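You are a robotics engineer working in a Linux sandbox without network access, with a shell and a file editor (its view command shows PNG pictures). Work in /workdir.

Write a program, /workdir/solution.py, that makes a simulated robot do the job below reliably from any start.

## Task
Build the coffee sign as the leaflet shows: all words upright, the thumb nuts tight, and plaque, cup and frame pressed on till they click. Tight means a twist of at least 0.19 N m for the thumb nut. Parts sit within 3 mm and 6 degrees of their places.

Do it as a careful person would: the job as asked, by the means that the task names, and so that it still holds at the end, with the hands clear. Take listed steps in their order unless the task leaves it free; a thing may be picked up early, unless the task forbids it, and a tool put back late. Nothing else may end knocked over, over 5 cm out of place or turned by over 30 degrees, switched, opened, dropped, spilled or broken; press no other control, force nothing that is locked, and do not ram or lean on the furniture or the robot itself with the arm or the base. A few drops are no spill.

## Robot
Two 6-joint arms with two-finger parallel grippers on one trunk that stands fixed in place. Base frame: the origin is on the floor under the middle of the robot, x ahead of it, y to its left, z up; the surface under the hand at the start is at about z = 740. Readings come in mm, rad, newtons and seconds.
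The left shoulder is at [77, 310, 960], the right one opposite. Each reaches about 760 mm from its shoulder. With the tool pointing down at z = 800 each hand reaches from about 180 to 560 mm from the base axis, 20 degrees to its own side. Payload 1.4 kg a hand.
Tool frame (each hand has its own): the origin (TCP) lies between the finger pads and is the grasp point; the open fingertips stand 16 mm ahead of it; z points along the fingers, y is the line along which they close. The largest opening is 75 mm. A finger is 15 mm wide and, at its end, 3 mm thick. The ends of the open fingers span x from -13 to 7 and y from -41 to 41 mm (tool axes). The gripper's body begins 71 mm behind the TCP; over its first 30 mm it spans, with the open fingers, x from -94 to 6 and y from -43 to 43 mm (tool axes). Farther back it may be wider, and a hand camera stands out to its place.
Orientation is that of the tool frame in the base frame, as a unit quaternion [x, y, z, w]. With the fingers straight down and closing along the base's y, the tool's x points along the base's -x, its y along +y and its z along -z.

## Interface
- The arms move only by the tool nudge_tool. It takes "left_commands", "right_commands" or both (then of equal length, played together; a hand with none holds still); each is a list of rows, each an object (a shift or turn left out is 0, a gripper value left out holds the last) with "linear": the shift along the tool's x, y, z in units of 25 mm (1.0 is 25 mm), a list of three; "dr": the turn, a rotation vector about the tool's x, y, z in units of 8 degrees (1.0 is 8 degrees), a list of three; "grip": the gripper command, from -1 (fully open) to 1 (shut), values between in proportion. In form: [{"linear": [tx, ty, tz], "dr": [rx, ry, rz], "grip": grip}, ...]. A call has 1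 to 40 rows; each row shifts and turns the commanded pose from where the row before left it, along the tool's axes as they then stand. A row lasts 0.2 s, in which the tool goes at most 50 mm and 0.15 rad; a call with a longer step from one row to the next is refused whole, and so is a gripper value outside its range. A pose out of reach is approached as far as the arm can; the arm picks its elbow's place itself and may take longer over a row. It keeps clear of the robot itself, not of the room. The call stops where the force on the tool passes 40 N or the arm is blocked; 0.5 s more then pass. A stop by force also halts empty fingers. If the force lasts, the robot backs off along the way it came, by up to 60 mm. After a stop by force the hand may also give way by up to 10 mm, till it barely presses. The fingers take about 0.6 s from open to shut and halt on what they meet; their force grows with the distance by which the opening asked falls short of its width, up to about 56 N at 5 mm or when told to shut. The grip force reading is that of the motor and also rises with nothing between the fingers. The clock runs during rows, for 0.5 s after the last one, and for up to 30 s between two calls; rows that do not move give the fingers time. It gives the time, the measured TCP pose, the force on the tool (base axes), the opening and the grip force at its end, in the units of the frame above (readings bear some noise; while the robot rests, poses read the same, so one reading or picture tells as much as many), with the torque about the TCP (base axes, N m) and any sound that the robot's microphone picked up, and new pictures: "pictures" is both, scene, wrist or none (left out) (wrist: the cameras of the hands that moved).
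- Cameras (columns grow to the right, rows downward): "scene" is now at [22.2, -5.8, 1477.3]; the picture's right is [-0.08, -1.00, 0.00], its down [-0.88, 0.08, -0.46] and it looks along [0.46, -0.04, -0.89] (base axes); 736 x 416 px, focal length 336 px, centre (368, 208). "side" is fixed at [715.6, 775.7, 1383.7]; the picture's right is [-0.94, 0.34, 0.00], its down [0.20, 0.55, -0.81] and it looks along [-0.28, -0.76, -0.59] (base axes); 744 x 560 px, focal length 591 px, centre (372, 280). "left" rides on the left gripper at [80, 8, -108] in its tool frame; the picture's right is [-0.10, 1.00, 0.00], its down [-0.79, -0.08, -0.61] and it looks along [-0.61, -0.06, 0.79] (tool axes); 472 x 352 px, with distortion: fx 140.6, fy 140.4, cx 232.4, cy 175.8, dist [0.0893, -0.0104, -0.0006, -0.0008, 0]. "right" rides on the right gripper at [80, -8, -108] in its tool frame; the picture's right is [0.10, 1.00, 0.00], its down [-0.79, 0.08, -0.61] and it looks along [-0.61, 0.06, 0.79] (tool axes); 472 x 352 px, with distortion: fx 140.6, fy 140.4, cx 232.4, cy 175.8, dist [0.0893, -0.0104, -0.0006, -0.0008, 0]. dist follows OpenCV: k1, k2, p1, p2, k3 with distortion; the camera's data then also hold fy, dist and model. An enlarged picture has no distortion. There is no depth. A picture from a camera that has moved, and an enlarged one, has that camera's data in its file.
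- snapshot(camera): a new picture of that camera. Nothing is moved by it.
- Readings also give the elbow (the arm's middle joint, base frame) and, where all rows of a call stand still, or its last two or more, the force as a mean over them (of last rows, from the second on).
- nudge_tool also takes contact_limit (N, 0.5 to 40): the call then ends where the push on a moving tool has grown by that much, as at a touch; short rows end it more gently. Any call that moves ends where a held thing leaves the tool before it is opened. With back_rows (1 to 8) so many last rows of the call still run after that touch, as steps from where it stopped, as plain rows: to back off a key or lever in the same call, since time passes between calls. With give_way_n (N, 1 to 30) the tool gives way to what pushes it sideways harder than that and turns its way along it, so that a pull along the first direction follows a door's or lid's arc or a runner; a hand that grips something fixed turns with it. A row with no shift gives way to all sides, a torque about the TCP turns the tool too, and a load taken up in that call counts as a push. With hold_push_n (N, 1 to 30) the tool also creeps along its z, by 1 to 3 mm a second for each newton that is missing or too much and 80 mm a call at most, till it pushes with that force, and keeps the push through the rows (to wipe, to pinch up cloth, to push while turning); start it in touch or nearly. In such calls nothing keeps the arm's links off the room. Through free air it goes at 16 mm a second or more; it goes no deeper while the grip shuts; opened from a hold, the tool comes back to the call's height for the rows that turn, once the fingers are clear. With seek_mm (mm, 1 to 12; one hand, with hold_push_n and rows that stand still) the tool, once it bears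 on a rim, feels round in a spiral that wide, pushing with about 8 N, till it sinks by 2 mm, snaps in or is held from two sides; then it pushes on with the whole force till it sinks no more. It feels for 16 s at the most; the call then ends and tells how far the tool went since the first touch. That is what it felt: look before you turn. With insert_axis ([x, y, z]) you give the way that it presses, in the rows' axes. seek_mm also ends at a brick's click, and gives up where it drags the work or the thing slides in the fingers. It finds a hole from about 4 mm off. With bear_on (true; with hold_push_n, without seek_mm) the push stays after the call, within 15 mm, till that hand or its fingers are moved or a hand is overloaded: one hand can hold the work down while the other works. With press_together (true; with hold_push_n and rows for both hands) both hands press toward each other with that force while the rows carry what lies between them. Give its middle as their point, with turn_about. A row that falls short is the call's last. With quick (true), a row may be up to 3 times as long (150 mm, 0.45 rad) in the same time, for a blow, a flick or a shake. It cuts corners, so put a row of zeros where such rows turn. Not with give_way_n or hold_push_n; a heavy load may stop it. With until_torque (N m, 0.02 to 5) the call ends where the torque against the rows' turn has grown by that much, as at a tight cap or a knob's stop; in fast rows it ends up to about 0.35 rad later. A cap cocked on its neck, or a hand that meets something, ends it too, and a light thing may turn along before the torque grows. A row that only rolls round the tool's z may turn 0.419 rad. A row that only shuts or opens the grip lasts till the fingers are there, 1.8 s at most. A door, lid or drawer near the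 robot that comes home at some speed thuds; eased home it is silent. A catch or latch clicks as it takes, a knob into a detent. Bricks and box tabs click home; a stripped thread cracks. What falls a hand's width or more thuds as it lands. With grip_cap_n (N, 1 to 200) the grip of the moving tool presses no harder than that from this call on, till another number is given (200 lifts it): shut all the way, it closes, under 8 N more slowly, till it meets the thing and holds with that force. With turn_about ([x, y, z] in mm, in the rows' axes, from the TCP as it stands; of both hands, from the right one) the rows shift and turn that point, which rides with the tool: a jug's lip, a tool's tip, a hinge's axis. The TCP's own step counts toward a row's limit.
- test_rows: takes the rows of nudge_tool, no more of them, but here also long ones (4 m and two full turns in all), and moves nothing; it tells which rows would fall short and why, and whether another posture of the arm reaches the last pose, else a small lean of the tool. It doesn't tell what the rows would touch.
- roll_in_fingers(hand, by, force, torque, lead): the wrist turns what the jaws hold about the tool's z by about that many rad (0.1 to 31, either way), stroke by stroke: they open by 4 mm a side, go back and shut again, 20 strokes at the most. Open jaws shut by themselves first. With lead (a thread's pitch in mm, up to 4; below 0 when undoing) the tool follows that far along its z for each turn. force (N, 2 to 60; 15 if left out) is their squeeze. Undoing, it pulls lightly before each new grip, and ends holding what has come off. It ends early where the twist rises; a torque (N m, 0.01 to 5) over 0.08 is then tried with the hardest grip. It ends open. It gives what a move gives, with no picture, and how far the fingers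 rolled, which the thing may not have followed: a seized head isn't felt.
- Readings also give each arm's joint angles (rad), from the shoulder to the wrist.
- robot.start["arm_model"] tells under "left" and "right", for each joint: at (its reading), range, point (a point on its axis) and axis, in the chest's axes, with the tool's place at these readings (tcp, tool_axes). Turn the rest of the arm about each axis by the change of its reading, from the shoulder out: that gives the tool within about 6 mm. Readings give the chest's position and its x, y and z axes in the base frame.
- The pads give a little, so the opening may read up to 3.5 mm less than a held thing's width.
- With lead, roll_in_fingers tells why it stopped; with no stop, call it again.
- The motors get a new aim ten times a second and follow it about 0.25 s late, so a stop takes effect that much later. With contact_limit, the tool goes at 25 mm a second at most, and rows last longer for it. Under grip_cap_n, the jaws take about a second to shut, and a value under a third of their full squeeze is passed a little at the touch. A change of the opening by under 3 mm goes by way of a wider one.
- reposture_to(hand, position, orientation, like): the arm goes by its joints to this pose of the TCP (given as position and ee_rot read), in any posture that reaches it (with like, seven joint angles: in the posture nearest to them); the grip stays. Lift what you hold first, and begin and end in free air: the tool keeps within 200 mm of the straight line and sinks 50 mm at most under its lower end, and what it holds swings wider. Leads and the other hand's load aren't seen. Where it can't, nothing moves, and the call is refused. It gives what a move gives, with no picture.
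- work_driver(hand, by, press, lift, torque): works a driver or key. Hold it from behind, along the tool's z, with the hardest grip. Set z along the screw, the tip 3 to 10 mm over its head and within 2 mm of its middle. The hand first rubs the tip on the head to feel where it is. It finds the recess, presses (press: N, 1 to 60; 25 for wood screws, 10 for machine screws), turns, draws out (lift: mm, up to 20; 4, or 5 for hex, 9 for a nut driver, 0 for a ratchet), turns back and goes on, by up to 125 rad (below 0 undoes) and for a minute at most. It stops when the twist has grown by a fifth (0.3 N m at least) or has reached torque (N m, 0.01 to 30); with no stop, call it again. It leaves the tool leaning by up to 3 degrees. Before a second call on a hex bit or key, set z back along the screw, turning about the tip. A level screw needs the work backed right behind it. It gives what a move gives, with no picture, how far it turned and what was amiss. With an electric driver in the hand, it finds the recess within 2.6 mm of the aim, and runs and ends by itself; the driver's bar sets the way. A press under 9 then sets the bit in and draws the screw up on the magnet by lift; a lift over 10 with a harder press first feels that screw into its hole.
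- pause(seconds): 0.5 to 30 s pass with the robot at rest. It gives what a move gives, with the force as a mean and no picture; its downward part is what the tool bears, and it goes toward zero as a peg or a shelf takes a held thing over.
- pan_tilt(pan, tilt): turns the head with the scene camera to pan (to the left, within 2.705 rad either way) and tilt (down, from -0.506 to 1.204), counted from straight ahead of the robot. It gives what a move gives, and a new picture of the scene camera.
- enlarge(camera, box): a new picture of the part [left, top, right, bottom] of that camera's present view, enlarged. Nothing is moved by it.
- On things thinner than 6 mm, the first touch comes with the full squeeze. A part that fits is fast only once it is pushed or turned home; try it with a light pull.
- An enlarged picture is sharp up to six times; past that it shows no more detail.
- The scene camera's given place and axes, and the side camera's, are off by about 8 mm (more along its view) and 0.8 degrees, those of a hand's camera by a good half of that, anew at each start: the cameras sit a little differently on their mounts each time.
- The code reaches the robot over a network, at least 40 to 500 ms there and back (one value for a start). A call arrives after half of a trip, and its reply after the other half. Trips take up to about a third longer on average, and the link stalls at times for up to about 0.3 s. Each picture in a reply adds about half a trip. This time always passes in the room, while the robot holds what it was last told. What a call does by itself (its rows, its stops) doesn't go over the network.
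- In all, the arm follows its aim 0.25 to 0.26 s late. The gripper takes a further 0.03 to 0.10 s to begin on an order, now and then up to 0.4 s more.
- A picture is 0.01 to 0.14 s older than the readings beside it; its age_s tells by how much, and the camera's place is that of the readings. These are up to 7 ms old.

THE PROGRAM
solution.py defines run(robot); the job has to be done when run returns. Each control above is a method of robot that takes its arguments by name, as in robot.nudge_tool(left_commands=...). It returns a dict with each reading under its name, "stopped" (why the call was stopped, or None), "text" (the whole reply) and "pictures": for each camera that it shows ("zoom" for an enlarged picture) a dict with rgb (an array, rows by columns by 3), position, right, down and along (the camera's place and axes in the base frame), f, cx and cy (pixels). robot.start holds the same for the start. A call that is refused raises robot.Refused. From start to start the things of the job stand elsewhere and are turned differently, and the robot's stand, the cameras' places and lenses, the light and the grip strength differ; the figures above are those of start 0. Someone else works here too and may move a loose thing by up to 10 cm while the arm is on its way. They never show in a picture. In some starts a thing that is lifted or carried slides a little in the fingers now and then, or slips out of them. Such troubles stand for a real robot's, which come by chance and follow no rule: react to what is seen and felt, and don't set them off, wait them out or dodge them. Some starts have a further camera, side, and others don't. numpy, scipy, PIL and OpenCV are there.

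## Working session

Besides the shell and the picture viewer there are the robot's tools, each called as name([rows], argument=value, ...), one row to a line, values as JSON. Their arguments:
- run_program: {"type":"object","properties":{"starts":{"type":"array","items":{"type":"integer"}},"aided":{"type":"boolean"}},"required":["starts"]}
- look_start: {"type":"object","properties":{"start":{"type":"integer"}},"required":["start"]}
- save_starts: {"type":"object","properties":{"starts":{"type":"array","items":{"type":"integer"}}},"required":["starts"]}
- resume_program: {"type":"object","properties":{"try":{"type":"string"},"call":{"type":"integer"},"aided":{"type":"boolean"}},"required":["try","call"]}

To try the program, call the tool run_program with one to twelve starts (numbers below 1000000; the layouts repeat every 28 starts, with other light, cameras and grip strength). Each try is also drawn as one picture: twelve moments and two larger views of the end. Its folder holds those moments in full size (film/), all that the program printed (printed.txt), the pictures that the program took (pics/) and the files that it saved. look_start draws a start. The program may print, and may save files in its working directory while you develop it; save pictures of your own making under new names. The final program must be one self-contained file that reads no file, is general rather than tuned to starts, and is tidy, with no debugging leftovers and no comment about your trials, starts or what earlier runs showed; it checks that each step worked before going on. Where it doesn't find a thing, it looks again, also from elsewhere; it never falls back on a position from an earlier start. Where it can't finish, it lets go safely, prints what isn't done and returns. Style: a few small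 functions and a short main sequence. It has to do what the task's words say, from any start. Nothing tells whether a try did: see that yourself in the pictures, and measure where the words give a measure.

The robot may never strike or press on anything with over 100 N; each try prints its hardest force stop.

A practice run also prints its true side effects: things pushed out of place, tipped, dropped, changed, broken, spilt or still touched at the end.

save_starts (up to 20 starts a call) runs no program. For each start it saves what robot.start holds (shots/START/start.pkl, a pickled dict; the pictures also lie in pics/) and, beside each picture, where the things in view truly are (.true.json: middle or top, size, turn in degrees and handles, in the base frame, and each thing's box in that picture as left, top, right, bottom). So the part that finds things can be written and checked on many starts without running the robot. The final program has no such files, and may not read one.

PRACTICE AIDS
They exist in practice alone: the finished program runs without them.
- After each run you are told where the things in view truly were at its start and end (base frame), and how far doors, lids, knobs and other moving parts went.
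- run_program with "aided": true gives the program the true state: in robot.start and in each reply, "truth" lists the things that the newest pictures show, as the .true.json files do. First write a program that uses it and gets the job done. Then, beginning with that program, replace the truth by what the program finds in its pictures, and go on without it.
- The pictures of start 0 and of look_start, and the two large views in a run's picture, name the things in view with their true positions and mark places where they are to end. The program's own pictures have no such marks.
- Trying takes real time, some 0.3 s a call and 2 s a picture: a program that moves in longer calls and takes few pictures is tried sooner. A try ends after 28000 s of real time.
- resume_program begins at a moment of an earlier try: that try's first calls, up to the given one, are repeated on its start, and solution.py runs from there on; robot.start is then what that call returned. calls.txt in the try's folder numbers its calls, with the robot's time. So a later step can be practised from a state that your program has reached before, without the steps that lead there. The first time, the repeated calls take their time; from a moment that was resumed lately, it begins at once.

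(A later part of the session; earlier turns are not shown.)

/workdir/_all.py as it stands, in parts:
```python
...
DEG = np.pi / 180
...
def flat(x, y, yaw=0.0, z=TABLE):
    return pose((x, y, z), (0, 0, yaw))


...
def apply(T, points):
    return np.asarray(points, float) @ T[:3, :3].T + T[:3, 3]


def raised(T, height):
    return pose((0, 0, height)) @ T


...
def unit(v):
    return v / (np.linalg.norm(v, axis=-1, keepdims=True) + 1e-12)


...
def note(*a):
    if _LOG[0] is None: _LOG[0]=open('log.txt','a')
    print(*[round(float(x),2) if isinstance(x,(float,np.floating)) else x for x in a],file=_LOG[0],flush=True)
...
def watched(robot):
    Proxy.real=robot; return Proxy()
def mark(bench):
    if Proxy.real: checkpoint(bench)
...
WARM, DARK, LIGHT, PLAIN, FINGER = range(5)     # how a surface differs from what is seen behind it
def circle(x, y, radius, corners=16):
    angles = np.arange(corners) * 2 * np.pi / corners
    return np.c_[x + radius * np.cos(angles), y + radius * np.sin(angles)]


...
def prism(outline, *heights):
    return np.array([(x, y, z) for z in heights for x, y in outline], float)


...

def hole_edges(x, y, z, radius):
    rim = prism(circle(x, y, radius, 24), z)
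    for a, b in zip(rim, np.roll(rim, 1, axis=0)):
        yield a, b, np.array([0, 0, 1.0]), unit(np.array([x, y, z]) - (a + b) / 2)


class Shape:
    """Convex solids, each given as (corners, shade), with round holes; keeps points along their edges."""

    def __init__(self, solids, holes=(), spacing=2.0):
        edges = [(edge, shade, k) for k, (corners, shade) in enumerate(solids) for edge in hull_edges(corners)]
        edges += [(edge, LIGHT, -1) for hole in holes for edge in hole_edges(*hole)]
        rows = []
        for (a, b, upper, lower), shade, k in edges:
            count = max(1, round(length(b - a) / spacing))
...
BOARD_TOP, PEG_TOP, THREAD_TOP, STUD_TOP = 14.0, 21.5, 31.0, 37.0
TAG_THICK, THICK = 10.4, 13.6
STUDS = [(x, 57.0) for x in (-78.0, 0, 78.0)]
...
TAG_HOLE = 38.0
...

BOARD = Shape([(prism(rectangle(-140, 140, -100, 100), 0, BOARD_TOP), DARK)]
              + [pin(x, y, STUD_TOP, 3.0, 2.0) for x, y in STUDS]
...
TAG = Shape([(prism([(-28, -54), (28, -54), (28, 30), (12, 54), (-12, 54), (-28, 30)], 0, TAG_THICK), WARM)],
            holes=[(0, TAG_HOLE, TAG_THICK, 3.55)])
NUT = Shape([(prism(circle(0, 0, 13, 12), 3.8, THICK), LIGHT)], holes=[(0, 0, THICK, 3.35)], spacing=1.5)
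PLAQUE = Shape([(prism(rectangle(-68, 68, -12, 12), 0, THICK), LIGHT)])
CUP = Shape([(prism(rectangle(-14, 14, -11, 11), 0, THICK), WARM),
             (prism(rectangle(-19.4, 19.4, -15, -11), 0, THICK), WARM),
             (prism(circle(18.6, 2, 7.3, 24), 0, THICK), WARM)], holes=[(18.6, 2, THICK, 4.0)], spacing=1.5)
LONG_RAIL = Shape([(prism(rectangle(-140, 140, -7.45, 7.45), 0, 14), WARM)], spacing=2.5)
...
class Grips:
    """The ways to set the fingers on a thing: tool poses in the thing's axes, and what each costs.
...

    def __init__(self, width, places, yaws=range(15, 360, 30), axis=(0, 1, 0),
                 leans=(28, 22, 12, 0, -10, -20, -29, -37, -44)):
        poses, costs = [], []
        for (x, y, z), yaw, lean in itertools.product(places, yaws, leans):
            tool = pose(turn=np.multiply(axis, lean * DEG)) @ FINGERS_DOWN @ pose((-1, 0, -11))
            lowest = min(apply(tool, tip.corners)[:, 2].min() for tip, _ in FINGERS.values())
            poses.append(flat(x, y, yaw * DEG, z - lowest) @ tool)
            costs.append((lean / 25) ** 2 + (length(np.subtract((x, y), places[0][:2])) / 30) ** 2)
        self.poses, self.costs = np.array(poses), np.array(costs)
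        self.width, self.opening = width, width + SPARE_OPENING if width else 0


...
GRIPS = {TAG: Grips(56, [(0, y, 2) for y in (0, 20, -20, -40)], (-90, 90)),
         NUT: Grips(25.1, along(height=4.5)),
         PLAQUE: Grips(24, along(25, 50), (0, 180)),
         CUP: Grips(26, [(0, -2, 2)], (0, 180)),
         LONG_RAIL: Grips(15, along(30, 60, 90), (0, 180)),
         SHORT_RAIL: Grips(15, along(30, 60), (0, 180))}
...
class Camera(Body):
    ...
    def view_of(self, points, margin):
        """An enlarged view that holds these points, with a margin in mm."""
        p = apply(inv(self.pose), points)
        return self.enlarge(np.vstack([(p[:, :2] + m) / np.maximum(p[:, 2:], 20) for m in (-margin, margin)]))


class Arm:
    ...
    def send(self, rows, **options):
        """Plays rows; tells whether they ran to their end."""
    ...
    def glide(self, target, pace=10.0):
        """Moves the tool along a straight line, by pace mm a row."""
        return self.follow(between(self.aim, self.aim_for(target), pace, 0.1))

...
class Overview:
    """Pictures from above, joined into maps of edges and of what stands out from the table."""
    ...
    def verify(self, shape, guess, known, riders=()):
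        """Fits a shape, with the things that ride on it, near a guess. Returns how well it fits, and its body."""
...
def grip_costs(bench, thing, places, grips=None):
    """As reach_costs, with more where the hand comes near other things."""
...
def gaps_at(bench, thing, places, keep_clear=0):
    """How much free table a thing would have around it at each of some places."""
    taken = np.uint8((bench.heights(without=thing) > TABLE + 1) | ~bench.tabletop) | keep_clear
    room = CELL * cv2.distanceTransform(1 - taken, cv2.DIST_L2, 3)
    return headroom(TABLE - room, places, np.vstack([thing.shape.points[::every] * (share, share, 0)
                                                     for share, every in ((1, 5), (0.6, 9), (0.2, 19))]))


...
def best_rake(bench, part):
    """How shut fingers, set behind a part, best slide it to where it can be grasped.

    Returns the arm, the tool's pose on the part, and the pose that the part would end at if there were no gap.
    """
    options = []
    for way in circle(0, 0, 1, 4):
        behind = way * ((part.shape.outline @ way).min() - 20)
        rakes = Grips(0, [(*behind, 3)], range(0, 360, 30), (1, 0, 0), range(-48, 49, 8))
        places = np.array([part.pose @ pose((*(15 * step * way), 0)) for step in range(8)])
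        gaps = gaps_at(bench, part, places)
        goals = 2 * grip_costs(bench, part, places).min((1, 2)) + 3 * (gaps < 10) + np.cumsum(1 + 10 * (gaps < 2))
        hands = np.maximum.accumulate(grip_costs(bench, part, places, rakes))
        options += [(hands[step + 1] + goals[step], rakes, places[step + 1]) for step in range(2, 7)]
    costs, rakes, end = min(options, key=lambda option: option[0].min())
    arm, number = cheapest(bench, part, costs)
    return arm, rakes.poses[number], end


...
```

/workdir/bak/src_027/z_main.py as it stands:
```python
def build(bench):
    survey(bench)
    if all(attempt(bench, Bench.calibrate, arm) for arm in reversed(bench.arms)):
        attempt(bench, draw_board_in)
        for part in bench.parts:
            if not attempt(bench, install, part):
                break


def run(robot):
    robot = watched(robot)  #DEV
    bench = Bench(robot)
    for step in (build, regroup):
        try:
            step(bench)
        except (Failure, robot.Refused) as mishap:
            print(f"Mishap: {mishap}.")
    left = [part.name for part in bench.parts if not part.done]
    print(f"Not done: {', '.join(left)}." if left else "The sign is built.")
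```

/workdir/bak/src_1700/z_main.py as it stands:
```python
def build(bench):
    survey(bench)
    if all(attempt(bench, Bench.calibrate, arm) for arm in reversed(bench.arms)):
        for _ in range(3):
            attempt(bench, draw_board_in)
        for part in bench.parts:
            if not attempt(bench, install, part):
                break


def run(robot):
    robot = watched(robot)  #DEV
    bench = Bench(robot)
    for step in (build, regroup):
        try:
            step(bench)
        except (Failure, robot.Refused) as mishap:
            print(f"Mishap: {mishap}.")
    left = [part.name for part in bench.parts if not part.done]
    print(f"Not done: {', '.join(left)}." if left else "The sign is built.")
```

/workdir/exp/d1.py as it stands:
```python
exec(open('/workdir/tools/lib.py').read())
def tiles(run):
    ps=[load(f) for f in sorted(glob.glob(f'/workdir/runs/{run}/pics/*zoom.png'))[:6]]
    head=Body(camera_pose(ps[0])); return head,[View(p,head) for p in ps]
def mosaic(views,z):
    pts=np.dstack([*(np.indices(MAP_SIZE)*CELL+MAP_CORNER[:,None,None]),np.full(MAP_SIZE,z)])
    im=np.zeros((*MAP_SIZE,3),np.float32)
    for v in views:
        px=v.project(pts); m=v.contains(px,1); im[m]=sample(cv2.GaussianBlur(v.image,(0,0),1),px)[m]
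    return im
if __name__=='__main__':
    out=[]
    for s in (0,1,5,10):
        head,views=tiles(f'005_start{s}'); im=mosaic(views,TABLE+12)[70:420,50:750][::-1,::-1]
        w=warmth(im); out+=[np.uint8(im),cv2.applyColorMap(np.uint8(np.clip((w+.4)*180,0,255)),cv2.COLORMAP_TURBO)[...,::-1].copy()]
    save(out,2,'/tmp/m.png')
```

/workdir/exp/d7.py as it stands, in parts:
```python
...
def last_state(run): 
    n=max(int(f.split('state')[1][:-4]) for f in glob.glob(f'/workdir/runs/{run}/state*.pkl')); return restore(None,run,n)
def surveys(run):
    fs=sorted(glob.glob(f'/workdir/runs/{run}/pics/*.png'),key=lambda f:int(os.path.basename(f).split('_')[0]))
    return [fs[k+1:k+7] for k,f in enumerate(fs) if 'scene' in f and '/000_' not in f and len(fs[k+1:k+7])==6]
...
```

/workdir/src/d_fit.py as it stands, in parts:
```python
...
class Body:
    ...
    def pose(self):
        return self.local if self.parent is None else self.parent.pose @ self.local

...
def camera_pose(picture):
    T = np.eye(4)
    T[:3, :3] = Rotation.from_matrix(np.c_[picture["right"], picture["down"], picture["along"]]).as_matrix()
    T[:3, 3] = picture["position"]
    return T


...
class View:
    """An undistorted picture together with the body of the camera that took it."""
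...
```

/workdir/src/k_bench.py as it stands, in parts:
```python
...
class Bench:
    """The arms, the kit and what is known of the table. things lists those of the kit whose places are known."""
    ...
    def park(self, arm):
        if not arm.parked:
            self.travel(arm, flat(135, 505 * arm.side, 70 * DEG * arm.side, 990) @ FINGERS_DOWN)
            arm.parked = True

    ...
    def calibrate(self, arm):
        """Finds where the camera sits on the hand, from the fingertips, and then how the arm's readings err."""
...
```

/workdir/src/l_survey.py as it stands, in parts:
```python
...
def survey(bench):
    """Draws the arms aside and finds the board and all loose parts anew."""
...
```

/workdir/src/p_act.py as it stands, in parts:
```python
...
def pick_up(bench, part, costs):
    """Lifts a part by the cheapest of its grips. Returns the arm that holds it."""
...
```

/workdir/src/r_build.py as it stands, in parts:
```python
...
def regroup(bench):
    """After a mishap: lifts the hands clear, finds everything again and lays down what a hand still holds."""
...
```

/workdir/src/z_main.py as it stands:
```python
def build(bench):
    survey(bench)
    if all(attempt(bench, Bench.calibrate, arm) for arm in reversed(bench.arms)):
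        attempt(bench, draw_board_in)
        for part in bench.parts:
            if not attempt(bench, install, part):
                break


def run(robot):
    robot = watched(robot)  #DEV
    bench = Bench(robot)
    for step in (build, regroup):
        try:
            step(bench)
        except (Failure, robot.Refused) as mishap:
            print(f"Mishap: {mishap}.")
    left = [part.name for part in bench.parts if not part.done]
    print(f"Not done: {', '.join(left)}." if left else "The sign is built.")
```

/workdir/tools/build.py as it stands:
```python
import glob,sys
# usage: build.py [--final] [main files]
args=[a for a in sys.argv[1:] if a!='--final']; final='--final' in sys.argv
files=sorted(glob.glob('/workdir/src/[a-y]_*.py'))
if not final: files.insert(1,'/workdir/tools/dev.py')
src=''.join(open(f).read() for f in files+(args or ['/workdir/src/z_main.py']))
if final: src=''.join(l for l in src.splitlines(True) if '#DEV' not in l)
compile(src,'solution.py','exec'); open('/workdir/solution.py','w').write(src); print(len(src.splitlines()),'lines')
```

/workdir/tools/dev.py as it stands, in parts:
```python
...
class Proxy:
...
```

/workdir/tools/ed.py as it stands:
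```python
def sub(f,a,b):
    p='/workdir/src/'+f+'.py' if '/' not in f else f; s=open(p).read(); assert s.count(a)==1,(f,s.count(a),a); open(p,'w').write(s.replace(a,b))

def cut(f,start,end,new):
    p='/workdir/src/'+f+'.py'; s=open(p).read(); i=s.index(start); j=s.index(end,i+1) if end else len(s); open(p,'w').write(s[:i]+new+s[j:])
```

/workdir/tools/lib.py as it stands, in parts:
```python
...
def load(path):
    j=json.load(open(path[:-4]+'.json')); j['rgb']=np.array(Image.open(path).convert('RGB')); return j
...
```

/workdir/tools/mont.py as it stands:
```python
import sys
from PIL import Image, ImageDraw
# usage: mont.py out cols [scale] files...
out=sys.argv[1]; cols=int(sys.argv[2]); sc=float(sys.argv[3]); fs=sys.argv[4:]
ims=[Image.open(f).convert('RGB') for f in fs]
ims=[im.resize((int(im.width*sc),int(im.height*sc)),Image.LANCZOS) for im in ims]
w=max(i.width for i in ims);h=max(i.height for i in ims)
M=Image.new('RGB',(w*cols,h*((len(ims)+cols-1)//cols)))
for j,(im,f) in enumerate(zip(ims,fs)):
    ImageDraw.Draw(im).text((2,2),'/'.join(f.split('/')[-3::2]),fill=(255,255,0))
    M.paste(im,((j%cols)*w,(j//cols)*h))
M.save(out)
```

View /tmp/m.png

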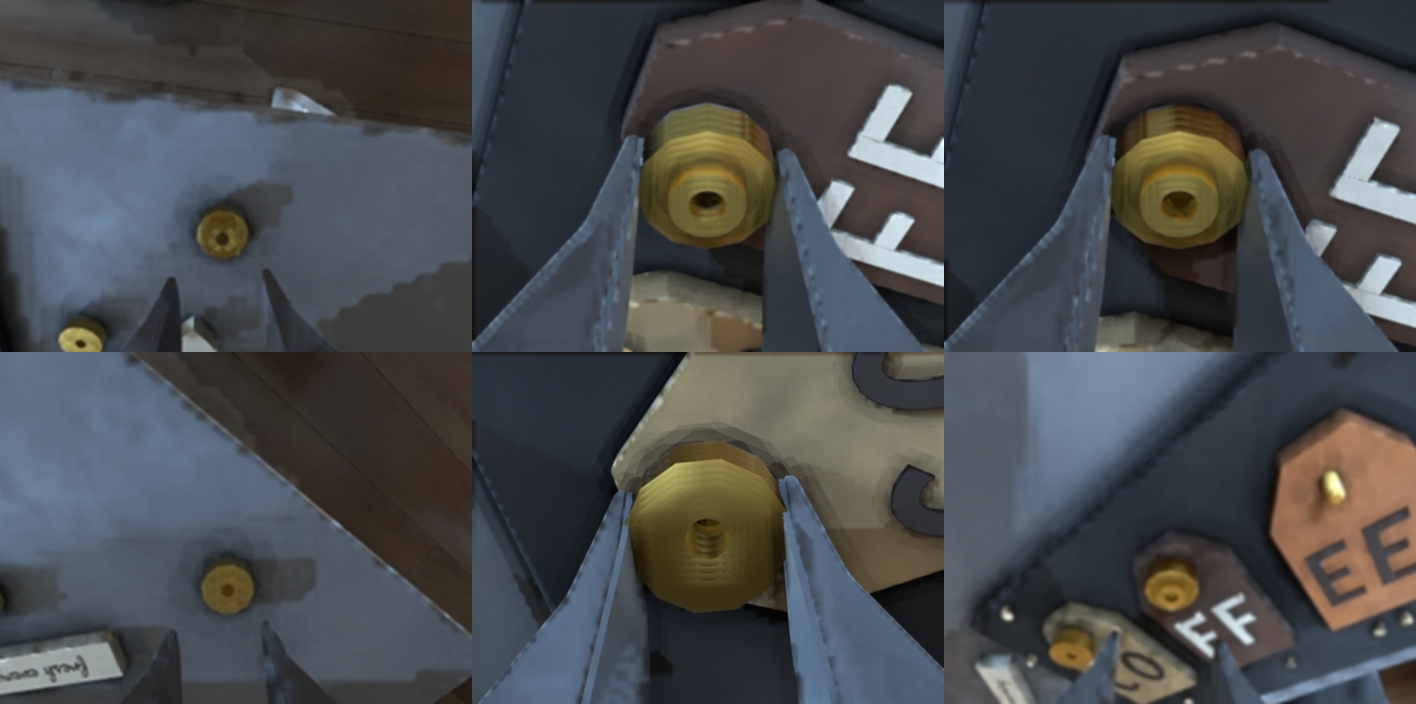

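```bash
cd /workdir && python3 -c "
import json
for t in json.load(open('shots/0/pics/000_scene.true.json'))['things']:
    if t['name'] in('thumb nut','cup ornament','short frame rail','word plaque'): print(t)
" | cut -c1-330; for f in runs/02[78]_*/log.txt; do awk '/^reach/{n=$2" "$3} /gripped/{if(n~/rail/)print $2}' $f; done | sort -n | uniq -c | tr '\n' ' '
cat > exp/m14.py <<'E'
def run(robot):
    robot=watched(robot); bench=Bench(robot); survey(bench); rnd=np.random.default_rng()
    for arm in reversed(bench.arms): bench.calibrate(arm)
    mark(bench)
    for rnd_i,names in enumerate([('nut','cup','plaque','rail'),('cup','plaque'),('cup','plaque')]):
        for part in bench.parts:
            if not any(n in part.name for n in names) or part not in bench.things: continue
            try:
                start=part.pose.copy()
                ways=[pose((*w,0))@start for w in circle(0,0,28,12)]; goal=ways[int(np.argmax(gaps_at(bench,part,np.array(ways))))]
                arm=pick_up(bench,part,grip_costs(bench,part,part.pose))
                arm.glide(raised(arm.tool.pose,rnd.uniform(0,25)))
                d=(goal-start)[:3,3]; arm.glide(pose(-d)@arm.tool.pose); v=(arm.aim[:3,:3].T@d/25).tolist()
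                g=float(1-(GRIPS[part.shape].width+4)/37.5)
                arm.held=None; part.parent=None; part.local=goal
                arm.send([{'linear':v,'grip':g},{'linear':v},{'linear':v}]); arm.aim=arm.read
                bench.park(arm)
                v=bench.head.view_of(apply(part.pose,part.shape.corners),40)
                cv2.imwrite(f'drop{rnd_i}_{part.name.replace(" ","_")}.jpg',np.uint8(np.clip(v.image,0,255))[...,::-1])
            except Failure as e:
                note('fail',e); regroup(bench)
        survey(bench); mark(bench)
E
python3 tools/build.py exp/m14.py
```

```text
{'name': 'short frame rail', 'centre': [437.0, -382.0, 747.0], 'size': [15.0, 169.0, 14.0], 'yaw': -93.0, 'tilt': 0, 'foot_top_z': [740.0, 754.0], 'box': [489, 157, 510, 216]}
{'name': 'short frame rail', 'centre': [589.0, -343.0, 747.0], 'size': [15.0, 169.0, 14.0], 'yaw': -90.0, 'tilt': 0, 'foot_top_z': [740.0, 754.0], 'box': [461, 114, 481, 166]}
{'name': 'word plaque', 'centre': [314.0, 98.0, 747.0], 'size': [136.0, 24.0, 14.0], 'yaw': 99.0, 'tilt': 0, 'foot_top_z': [740.0, 754.0], 'box': [282, 233, 342, 257]}
{'name': 'cup ornament', 'centre': [301.0, -159.0, 747.0], 'size': [46.0, 26.0, 14.0], 'yaw': -76.0, 'tilt': 0, 'foot_top_z': [740.0, 754.0], 'box': [413, 234, 431, 250]}
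{'name': 'thumb nut', 'centre': [373.0, 140.0, 747.0], 'size': [26.0, 25.0, 14.0], 'yaw': -177.0, 'tilt': 0, 'foot_top_z': [740.0, 754.0], 'box': [288, 217, 299, 228]}
{'name': 'thumb nut', 'centre': [394.0, 359.0, 747.0], 'size': [26.0, 25.0, 14.0], 'yaw': 174.0, 'tilt': 0, 'foot_top_z': [740.0, 754.0], 'box': [196, 216, 208, 227]}
{'name': 'thumb nut', 'centre': [714.0, 333.0, 747.0], 'size': [26.0, 25.0, 14.0], 'yaw': -5.0, 'tilt': 0, 'foot_top_z': [740.0, 754.0], 'box': [222, 114, 232, 124]}
      1 0.0       2 13.6       1 13.7       2 13.8      14 13.9       7 14.0      21 14.1      12 14.2      18 14.3       5 14.4       3 14.5 1571 lines
```

```bash
cd /workdir && cat >> tools/dev.py <<'E'
def true_things():
    Proxy.n+=1; t=Proxy.real.snapshot(camera='scene').get('truth',[])
    return t['things'] if isinstance(t,dict) and 'things' in t else t
E
python3 - <<'E'
exec(open('tools/ed.py').read())
sub('exp/m14.py',"        survey(bench); mark(bench)\n","""        survey(bench)
        try: print(rnd_i,[(t['name'],t['tilt'],t['centre']) for t in true_things() if abs(t.get('tilt',0))>3])
        except Exception as e: print(repr(e))
        mark(bench)
""")
E
python3 tools/build.py exp/m14.py
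```

```text
1577 lines
```

run_program(starts=[2,7,18,23], aided=true)

```text
start 2: the program ran to its end; ended at 416 s after 247 calls; force stops 0; side effects: cs plaque on the floor; picture: runs/029_start2/film.png
truly, at the start (base frame, mm): sign board middle [534.0, -1.0, 758.0], turned -89.0 degrees; letter tag middle [535.0, 211.0, 745.0], turned -75.0 degrees; letter tag middle [657.0, 428.0, 745.0], turned -61.0 degrees; letter tag middle [576.0, 296.0, 745.0], turned -91.0 degrees; long frame rail middle [576.0, -185.0, 747.0], turned 3.0 degrees; short frame rail middle [607.0, -342.0, 747.0], turned 73.0 degrees; long frame rail middle [560.0, -262.0, 747.0], turned -5.0 degrees; short frame rail middle [422.0, -348.0, 747.0], turned -108.0 degrees; word plaque middle [355.0, 144.0, 747.0], turned -106.0 degrees; cup ornament middle [386.0, -166.0, 747.0], turned 136.0 degrees; thumb nut middle [369.0, 295.0, 747.0], turned 90.0 degrees; thumb nut middle [421.0, 229.0, 747.0], turned -23.0 degrees; thumb nut middle [346.0, 373.0, 747.0], turned 66.0 degrees; partition wall middle [431.0, -493.0, 783.0], turned -90.0 degrees; end wall middle [486.0, -493.0, 787.0], turned -90.0 degrees; porch railing middle [431.0, -607.0, 767.0], turned -90.0 degrees
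truly, at the end (base frame, mm): sign board middle [534.0, -1.0, 758.0], turned -89.0 degrees; letter tag middle [535.0, 211.0, 745.0], turned -75.0 degrees; letter tag middle [657.0, 428.0, 745.0], turned -61.0 degrees; letter tag middle [576.0, 296.0, 745.0], turned -91.0 degrees; long frame rail middle [606.0, -186.0, 747.0], turned 3.0 degrees; short frame rail middle [613.0, -355.0, 747.0], turned 72.0 degrees; long frame rail middle [586.0, -265.0, 747.0], turned -7.0 degrees; short frame rail middle [394.0, -360.0, 747.0], turned -108.0 degrees; word plaque middle [180.0, 237.0, 12.0], turned -91.0 degrees; cup ornament middle [435.0, -236.0, 753.0], turned -158.0 degrees; thumb nut middle [339.0, 298.0, 747.0], turned 90.0 degrees; thumb nut middle [409.0, 246.0, 747.0], turned -23.0 degrees; thumb nut middle [324.0, 390.0, 747.0], turned 66.0 degrees; partition wall middle [431.0, -493.0, 783.0], turned -90.0 degrees; porch railing middle [431.0, -607.0, 767.0], turned -90.0 degrees; model bed middle [381.0, -725.0, 758.0], turned -95.0 degrees
0 []
1 [('cup ornament', 90, [435.0, -236.0, 753.0])]
2 [('word plaque', 90, [180.0, 237.0, 12.0]), ('cup ornament', 90, [435.0, -236.0, 753.0])]

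start 7: the program ran to its end; ended at 536 s after 328 calls; force stops 0; side effects: none; picture: runs/029_start7/film.png
truly, at the start (base frame, mm): sign board middle [500.0, -37.0, 758.0], turned -91.0 degrees; letter tag middle [556.0, 177.0, 745.0], turned -94.0 degrees; letter tag middle [556.0, 366.0, 745.0], turned -86.0 degrees; letter tag middle [552.0, 265.0, 745.0], turned -94.0 degrees; long frame rail middle [484.0, -231.0, 747.0], turned 4.0 degrees; short frame rail middle [294.0, -127.0, 747.0], turned -13.0 degrees; long frame rail middle [484.0, -330.0, 747.0], turned -21.0 degrees; short frame rail middle [556.0, -460.0, 747.0], turned 85.0 degrees; word plaque middle [336.0, 45.0, 747.0], turned 100.0 degrees; cup ornament middle [259.0, 41.0, 747.0], turned -178.0 degrees; thumb nut middle [418.0, 358.0, 747.0], turned 159.0 degrees; thumb nut middle [302.0, 225.0, 747.0], turned -23.0 degrees; thumb nut middle [421.0, 141.0, 747.0], turned -23.0 degrees; partition wall middle [381.0, -543.0, 783.0], turned -90.0 degrees; end wall middle [436.0, -543.0, 787.0], turned -90.0 degrees; leaflet middle [754.0, -34.0, 873.0], turned -91.0 degrees
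truly, at the end (base frame, mm): sign board middle [500.0, -37.0, 758.0], turned -91.0 degrees; letter tag middle [556.0, 177.0, 745.0], turned -94.0 degrees; letter tag middle [556.0, 366.0, 745.0], turned -86.0 degrees; letter tag middle [552.0, 265.0, 745.0], turned -94.0 degrees; long frame rail middle [507.0, -228.0, 747.0], turned 4.0 degrees; short frame rail middle [272.0, -145.0, 747.0], turned -14.0 degrees; long frame rail middle [468.0, -306.0, 747.0], turned -21.0 degrees; short frame rail middle [571.0, -475.0, 747.0], turned 94.0 degrees; word plaque middle [373.0, -26.0, 747.0], turned 96.0 degrees; cup ornament middle [139.0, 101.0, 53.0], turned -101.0 degrees; thumb nut middle [400.0, 380.0, 747.0], turned 159.0 degrees; thumb nut middle [276.0, 223.0, 752.0], turned -15.0 degrees; thumb nut middle [409.0, 120.0, 752.0], turned 29.0 degrees; partition wall middle [381.0, -543.0, 783.0], turned -90.0 degrees; end wall middle [436.0, -543.0, 787.0], turned -90.0 degrees; porch railing middle [381.0, -657.0, 767.0], turned -90.0 degrees
0 [('short frame rail', 90, [571.0, -475.0, 747.0]), ('thumb nut', 90, [276.0, 223.0, 752.0]), ('thumb nut', 90, [409.0, 120.0, 752.0])]
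1 [('short frame rail', 90, [571.0, -475.0, 747.0]), ('thumb nut', 90, [276.0, 223.0, 752.0]), ('thumb nut', 90, [409.0, 120.0, 752.0])]
2 [('short frame rail', 90, [571.0, -475.0, 747.0]), ('thumb nut', 90, [276.0, 223.0, 752.0]), ('thumb nut', 90, [409.0, 120.0, 752.0])]

start 18: the program ran to its end; ended at 504 s after 232 calls; force stops 0; side effects: cs cup on the floor; picture: runs/029_start18/film.png
truly, at the start (base frame, mm): sign board middle [547.0, -78.0, 758.0], turned -94.0 degrees; letter tag middle [596.0, 122.0, 745.0], turned -83.0 degrees; letter tag middle [395.0, 322.0, 745.0], turned -118.0 degrees; letter tag middle [612.0, 206.0, 745.0], turned -92.0 degrees; long frame rail middle [515.0, -281.0, 747.0], turned 5.0 degrees; short frame rail middle [492.0, -380.0, 747.0], turned -94.0 degrees; long frame rail middle [464.0, -328.0, 747.0], turned -2.0 degrees; short frame rail middle [610.0, -472.0, 747.0], turned 123.0 degrees; word plaque middle [375.0, 9.0, 747.0], turned 58.0 degrees; cup ornament middle [346.0, -223.0, 747.0], turned 19.0 degrees; thumb nut middle [347.0, 223.0, 747.0], turned -155.0 degrees; thumb nut middle [427.0, 118.0, 747.0], turned 144.0 degrees; thumb nut middle [359.0, 169.0, 747.0], turned -110.0 degrees; partition wall middle [431.0, -593.0, 783.0], turned -90.0 degrees; end wall middle [486.0, -593.0, 787.0], turned -90.0 degrees
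truly, at the end (base frame, mm): sign board middle [547.0, -78.0, 758.0], turned -94.0 degrees; letter tag middle [596.0, 122.0, 745.0], turned -83.0 degrees; letter tag middle [395.0, 322.0, 745.0], turned -118.0 degrees; letter tag middle [612.0, 206.0, 745.0], turned -92.0 degrees; long frame rail middle [537.0, -292.0, 747.0], turned 4.0 degrees; short frame rail middle [472.0, -368.0, 747.0], turned -94.0 degrees; long frame rail middle [438.0, -325.0, 747.0], turned -4.0 degrees; short frame rail middle [608.0, -492.0, 747.0], turned 117.0 degrees; word plaque middle [305.0, 6.0, 747.0], turned 56.0 degrees; cup ornament middle [500.0, -813.0, 7.0], turned 65.0 degrees; thumb nut middle [323.0, 211.0, 747.0], turned -155.0 degrees; thumb nut middle [413.0, 98.0, 747.0], turned 143.0 degrees; thumb nut middle [329.0, 170.0, 747.0], turned -110.0 degrees; partition wall middle [431.0, -593.0, 783.0], turned -90.0 degrees; end wall middle [486.0, -593.0, 787.0], turned -90.0 degrees; porch railing middle [431.0, -707.0, 767.0], turned -90.0 degrees
0 []
1 []
2 []

start 23: the program ran to its end; ended at 483 s after 301 calls; force stops 0; side effects: cs cup on the floor; picture: runs/029_start23/film.png
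truly, at the start (base frame, mm): sign board middle [482.0, -75.0, 758.0], turned -89.0 degrees; letter tag middle [491.0, 127.0, 745.0], turned -95.0 degrees; letter tag middle [675.0, 247.0, 745.0], turned 95.0 degrees; letter tag middle [509.0, 254.0, 745.0], turned -101.0 degrees; long frame rail middle [470.0, -283.0, 747.0], turned -2.0 degrees; short frame rail middle [509.0, -398.0, 747.0], turned -83.0 degrees; long frame rail middle [546.0, -339.0, 747.0], turned -179.0 degrees; short frame rail middle [496.0, -478.0, 747.0], turned -99.0 degrees; word plaque middle [326.0, -55.0, 747.0], turned -76.0 degrees; cup ornament middle [287.0, -246.0, 747.0], turned 164.0 degrees; thumb nut middle [379.0, 125.0, 747.0], turned 23.0 degrees; thumb nut middle [387.0, 266.0, 747.0], turned 147.0 degrees; thumb nut middle [319.0, 69.0, 747.0], turned -70.0 degrees
truly, at the end (base frame, mm): sign board middle [482.0, -75.0, 758.0], turned -89.0 degrees; letter tag middle [491.0, 127.0, 745.0], turned -95.0 degrees; letter tag middle [675.0, 247.0, 745.0], turned 95.0 degrees; letter tag middle [509.0, 254.0, 745.0], turned -101.0 degrees; long frame rail middle [501.0, -264.0, 747.0], turned -1.0 degrees; short frame rail middle [489.0, -399.0, 747.0], turned -84.0 degrees; long frame rail middle [488.0, -308.0, 747.0], turned 179.0 degrees; short frame rail middle [494.0, -508.0, 747.0], turned -100.0 degrees; word plaque middle [281.0, -10.0, 747.0], turned -71.0 degrees; cup ornament middle [22.0, -285.0, 7.0], turned 24.0 degrees; thumb nut middle [380.0, 98.0, 747.0], turned 22.0 degrees; thumb nut middle [374.0, 287.0, 747.0], turned 147.0 degrees; thumb nut middle [300.0, 55.0, 747.0], turned -70.0 degrees; partition wall middle [381.0, -593.0, 783.0],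 turned -90.0 degrees; end wall middle [436.0, -593.0, 787.0], turned -90.0 degrees; porch railing middle [381.0, -707.0, 767.0], turned -90.0 degrees
0 [('long frame rail', 90, [501.0, -264.0, 747.0])]
1 [('long frame rail', 90, [501.0, -264.0, 747.0]), ('word plaque', 7, [307.0, -10.0, 755.0]), ('cup ornament', 180, [22.0, -285.0, 7.0])]
2 [('long frame rail', 90, [501.0, -264.0, 747.0]), ('cup ornament', 180, [22.0, -285.0, 7.0])]
```

```bash
cd /workdir && for s in 18 23 7 2; do echo == $s; tools/lg 029_start$s | grep -e "reach cup" -e CUP -e fail -e "reach plaque" -e PLAQUE -e STOP | cut -c1-90 | tr '\n' ';'; echo; done; python3 tools/mont.py /tmp/m.png 4 0.45 runs/029_start{18,23,7,2}/drop*cup.jpg runs/029_start7/drop0_{FF,EE,CO}_nut.jpg runs/029_start7/drop0_{left,right}_rail.jpg  runs/029_start2/drop*plaque.jpg
```

```text
== 18
 find PLAQUE 1 [(0.6, 372.0, 17.0, 59.0), (0.5, 422.0, -594.0, 90.0)]; find CUP 1 [(0.83, 342.0, -213.0, 19.0)];reach cup right [341.18 -214.2 19.4 ] [1. -2.] 0.0;reach plaque left [370.99 17.12 58.77] [-1. 0.] 0.0; find PLAQUE 1 [(0.62, 357.0, -9.0, 58.0)]; find CUP 1 [(0.86, 314.0, -214.0, 18.0)];reach cup right [313.83 -214.67 17.74] [1. -2.] 0.0;reach plaque left [357.15 -8.34 58.05] [-1. 0.] 0.0; find PLAQUE 1 [(0.69, 334.0, 7.0, 57.0)]; find CUP 1 []; find CUP 1 [(0.57, 826.0, -245.0, -27.0), (0.56, 840.0, -194.0, 158.0)];fail no hand can get at the cup; find PLAQUE 1 [(0.69, 335.0, 9.0, 57.0), (0.48, 598.0, -492.0, 27.0)]; find CUP 1 [(0.73, 827.0, -241.0, -26.0)];reach plaque left [335.31 9.05 57.42] [-1. 0.] 0.0; find PLAQUE 1 [(0.75, 304.0, 16.0, 57.0), (0.47, 598.0, -492.0, 27.0)]; find CUP 1 [(0.74, 827.0, -241.0, -26.0)];
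== 23
 find PLAQUE 1 [(0.95, 339.0, -66.0, 104.0)]; find CUP 1 [(0.89, 301.0, -260.0, 164.0)];reach cup right [300.7 -259.87 164.25] [-1. -2.] 0.0;reach plaque left [338.46 -65.44 -76.73] [1. 0.] 0.0; find PLAQUE 1 [(0.97, 337.0, -43.0, 103.0)]; find CUP 1 [(0.89, 276.0, -270.0, 164.0)];reach cup right [276.13 -270.02 163.94] [-1. -2.] 0.0;reach plaque left [337.32 -42.77 -77.06] [1. 0.] 0.0; find PLAQUE 1 [(0.94, 323.0, -20.0, 107.0)]; find CUP 1 []; find CUP 1 []; find CUP 1 []; find CUP 1 [(0.54, 837.0, -299.0, -41.0), (0.51, 816.0, -408.0, -37.0)];fail no hand can get at the cup; find PLAQUE 1 [(0.94, 324.0, -16.0, -73.0)]; find CUP 1 []; find CUP 1 []; find CUP 1 []; find CUP 1 [(0.7, 816.0, -275.0, -39.0), (0.52, 764.0, -358.0, -35.0)];reach plaque left [320.75 -8.84 -72.08] [1. 0.] 0.0; find PLAQUE 1 [(0.97, 296.0, -13.0, 109.0)]; find CUP 1 []; find CUP 1 []; find CUP 1 []; find CUP 1 [(0.7, 814.0, -272.0, -39.0), (0.54, 760.0, -353.0, -38.0)];
== 7
 find PLAQUE 1 [(0.95, 335.0, 37.0, 99.0)]; find CUP 1 [(0.87, 261.0, 31.0, -178.0)];reach cup left [259.88 30.97 -178.23] [-1. -2.] 0.0;reach plaque left [333.95 36.59 99.26] [-1. 0.] 0.0; find PLAQUE 1 [(0.95, 334.0, 13.0, 100.0)]; find CUP 1 []; find CUP 1 []; find CUP 1 []; find CUP 1 [(0.57, 783.0, -321.0, -34.0), (0.56, 744.0, -290.0, -34.0)];fail no hand can get at the cup; find PLAQUE 1 [(0.95, 336.0, 12.0, 100.0)]; find CUP 1 []; find CUP 1 []; find CUP 1 []; find CUP 1 [(0.6, 782.0, -321.0, -32.0), (0.55, 746.0, -292.0, -36.0)];reach plaque left [336.01 11.89 99.77] [-1. 0.] 0.0; find PLAQUE 1 [(0.96, 356.0, -11.0, 95.0)]; find CUP 1 []; find CUP 1 []; find CUP 1 []; find CUP 1 [(0.62, 786.0, -322.0, -32.0), (0.55, 749.0, -292.0, -36.0)];fail no hand can get at the cup; find PLAQUE 1 [(0.97, 358.0, -11.0, 95.0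)]; find CUP 1 []; find CUP 1 []; find CUP 1 []; find CUP 1 [(0.62, 788.0, -323.0, -32.0), (0.55, 753.0, -294.0, -36.0)];reach plaque left [357.38 -11.08 95.55] [-1. 0.] 0.0; find PLAQUE 1 [(0.97, 376.0, -35.0, 95.0)]; find CUP 1 []; find CUP 1 []; find CUP 1 []; find CUP 1 [(0.61, 790.0, -323.0, -32.0), (0.54, 753.0, -293.0, -36.0)];
== 2
 find PLAQUE 1 [(0.73, 363.0, 152.0, 74.0), (0.56, 423.0, -583.0, 89.0)]; find CUP 1 [(0.8, 393.0, -161.0, 136.0)];reach cup right [392.4 -162.81 136.18] [-1. -2.] 0.0;reach plaque left [362.13 152.08 -106.01] [-1. 0.] 0.0; find PLAQUE 1 [(0.84, 343.0, 175.0, 74.0)]; find CUP 1 [(0.88, 412.0, -195.0, 147.0)];reach cup right [411.73 -195.29 147.25] [-1. -2.] 0.0;reach plaque left [343.08 174.95 -106.32] [-1. 0.] 0.0; find PLAQUE 1 [(0.95, 322.0, 189.0, 74.0)]; find CUP 1 []; find CUP 1 [(0.47, 800.0, -41.0, -5.0), (0.46, 820.0, -83.0, -108.0)];fail no hand can get at the cup; find PLAQUE 1 [(0.93, 325.0, 187.0, -107.0)]; find CUP 1 []; find CUP 1 [(0.52, 821.0, -13.0, -176.0), (0.46, 803.0, -43.0, -5.0)];reach plaque left [325.08 187.51 -106.56] [-27.82 0. ] -20.0; find PLAQUE 1 []; find CUP 1 [(0.52, 812.0, -16.0, -1.0)]; find PLAQUE 1 [(0.65, 814.0, -105.0, 167.0)];
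```

View /tmp/m.png

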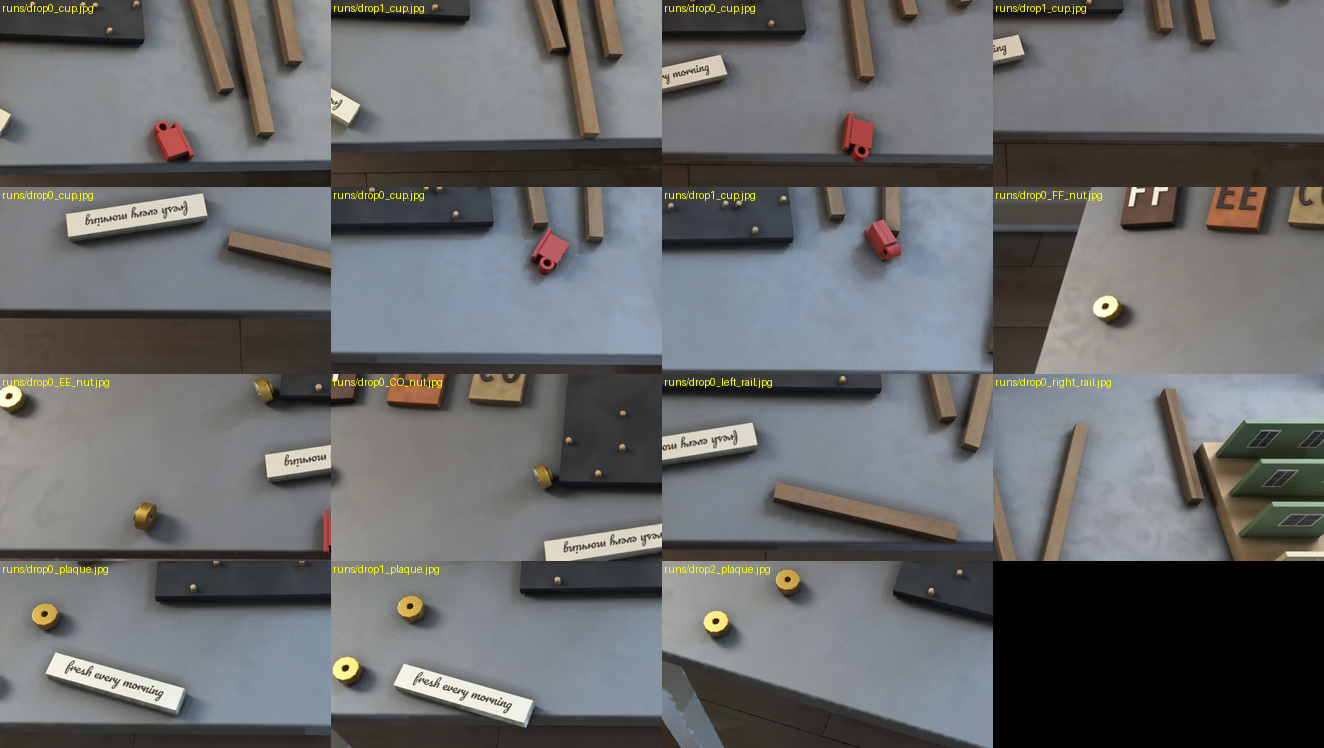

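```bash
cd /workdir && python3 - <<'E'
exec(open('tools/ed.py').read())
cut('b_shape','def hole_edges','class Shape','''def hole_edges(centre, radius, turn=(0, 0, 0)):
    """The edges round a hole that opens upward, or as it is turned."""
    mouth = pose(centre, turn)
    rim = apply(mouth, prism(circle(0, 0, radius, 24), 0))
    for a, b in zip(rim, np.roll(rim, 1, axis=0)):
        yield a, b, mouth[:3, 2], unit(centre - (a + b) / 2)


''')
sub('c_kit','holes=[(0, TAG_HOLE, TAG_THICK, 3.55)]','holes=[((0, TAG_HOLE, TAG_THICK), 3.55)]')
sub('c_kit','holes=[(18.6, 2, THICK, 4.0)]','holes=[((18.6, 2, THICK), 4.0)]')
sub('c_kit','''NUT = Shape([(prism(circle(0, 0, 13, 12), 3.8, THICK), LIGHT)], holes=[(0, 0, THICK, 3.35)], spacing=1.5)
''','''NUT, NUT_ON_RIM, NUT_UPSIDE_DOWN = (nut_shape(quarters) for quarters in range(3))
''')
sub('c_kit','''BOARD = Shape(''','''def nut_shape(quarters):
    """A thumb nut as it rests when rolled by some quarter turns about its x axis, along which it has two flats."""
    roll = np.array([quarters * np.pi / 2, 0, 0])
    rest = pose((0, 0, NUT_WIDTH / 2 if quarters % 2 else THICK / 2), roll) @ flat(0, 0, 15 * DEG, -THICK / 2)
    solids = [prism(circle(0, 0, 13, 12), 3.8, THICK), prism(circle(0, 0, 6.8), 0, 3.8)]
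    holes = [(apply(rest, (0, 0, THICK)), 3.35, roll), (rest[:3, 3], 3.35, roll + (np.pi, 0, 0))]
    return Shape([(apply(rest, corners), LIGHT) for corners in solids[:1 + quarters]], holes[:1 + quarters], 1.5)


BOARD = Shape(''')
sub('c_kit','TAG_THICK, THICK = 10.4, 13.6','TAG_THICK, THICK, NUT_WIDTH = 10.4, 13.6, 25.1')
sub('f_kin','yaws=range(15, 360, 30)','yaws=range(0, 360, 30)')
sub('f_kin','NUT: Grips(25.1,','NUT: Grips(NUT_WIDTH,')
sub('m_plan','Grips(0, [(*behind, 3)], range(0, 360, 30), (1, 0, 0), range(-48, 49, 8))','Grips(0, [(*behind, 3)], axis=(1, 0, 0), leans=range(-48, 49, 8))')
E
cat > exp/n1.py <<'E'
import sys; A=sys.argv[1:]; sys.argv=['x']; exec(open('/workdir/exp/d7.py').read())
def views_of(run,k):
    b=last_state(run); ps=[load(f) for f in surveys(run)[k]]; b.head.parent.local=camera_pose(ps[0]); return b,[View(p,b.head) for p in ps]
def classify(ov,x,y):
    r=[max((ov.verify(s,flat(x,y,a*DEG),[]) for a in aa),key=lambda p:p[0]) for s,aa in((NUT,[0,15]),(NUT_UPSIDE_DOWN,[0,15]),(NUT_ON_RIM,range(0,360,20)))]
    return r
cases=[('028_start102',2,[(347,195),(428,118)]),('029_start7',1,[(276,215),(409,112),(400,372)])]
import re
for run in sorted(glob.glob('/workdir/runs/02[78]_*')):
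    l=[l for l in open(run+'/log.txt') if 'find NUT' in l][0]; cases.append((run.split('/')[-1],0,[t[1:3] for t in eval(l[l.index('['):])[:3]]))
if A:
  for run,k,pts in cases[:int(A[0])]:
    b,views=views_of(run,k); ov=Overview(views)
    print(run,*[' '.join(f'{q:.2f}' for q,_ in classify(ov,*p))+' |' for p in pts],flush=True)
E
OMP_NUM_THREADS=1 python3 exp/n1.py 30
```

```text
028_start102 0.68 0.74 0.71 | 0.91 0.56 0.77 |
029_start7 0.43 0.25 0.83 | 0.33 0.30 0.80 | 0.90 0.41 0.63 |
027_start56 0.92 0.60 0.73 | 0.89 0.56 0.64 | 0.79 0.50 0.70 |
027_start58 0.90 0.55 0.59 | 0.88 0.57 0.61 | 0.88 0.63 0.71 |
027_start59 0.94 0.36 0.64 | 0.88 0.58 0.70 | 0.82 0.56 0.63 |
027_start60 0.90 0.61 0.59 | 0.82 0.53 0.63 | 0.86 0.58 0.63 |
027_start61 0.94 0.57 0.63 | 0.92 0.59 0.67 | 0.90 0.56 0.66 |
027_start66 0.92 0.58 0.66 | 0.91 0.60 0.65 | 0.88 0.57 0.69 |
027_start68 0.90 0.53 0.71 | 0.90 0.61 0.77 | 0.83 0.55 0.68 |
027_start69 0.90 0.57 0.74 | 0.89 0.56 0.76 | 0.88 0.55 0.82 |
027_start72 0.92 0.37 0.63 | 0.85 0.56 0.53 | 0.82 0.55 0.67 |
027_start73 0.89 0.58 0.69 | 0.92 0.57 0.74 | 0.89 0.58 0.79 |
027_start75 0.94 0.35 0.63 | 0.91 0.59 0.72 | 0.85 0.36 0.69 |
027_start81 0.89 0.54 0.68 | 0.88 0.52 0.63 | 0.85 0.54 0.71 |
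028_start102 0.91 0.56 0.74 | 0.88 0.55 0.59 | 0.88 0.56 0.70 |
028_start105 0.89 0.56 0.66 | 0.89 0.56 0.77 | 0.85 0.53 0.68 |
028_start106 0.91 0.63 0.73 | 0.91 0.57 0.68 | 0.91 0.57 0.68 |
028_start90 0.91 0.59 0.70 | 0.91 0.57 0.70 | 0.83 0.57 0.64 |
028_start91 0.92 0.63 0.62 | 0.92 0.38 0.59 | 0.84 0.36 0.58 |
028_start93 0.92 0.58 0.72 | 0.88 0.55 0.73 | 0.88 0.56 0.71 |
028_start98 0.88 0.58 0.73 | 0.86 0.54 0.77 | 0.82 0.52 0.63 |
028_start99 0.94 0.57 0.73 | 0.87 0.62 0.78 | 0.87 0.55 0.67 |
```

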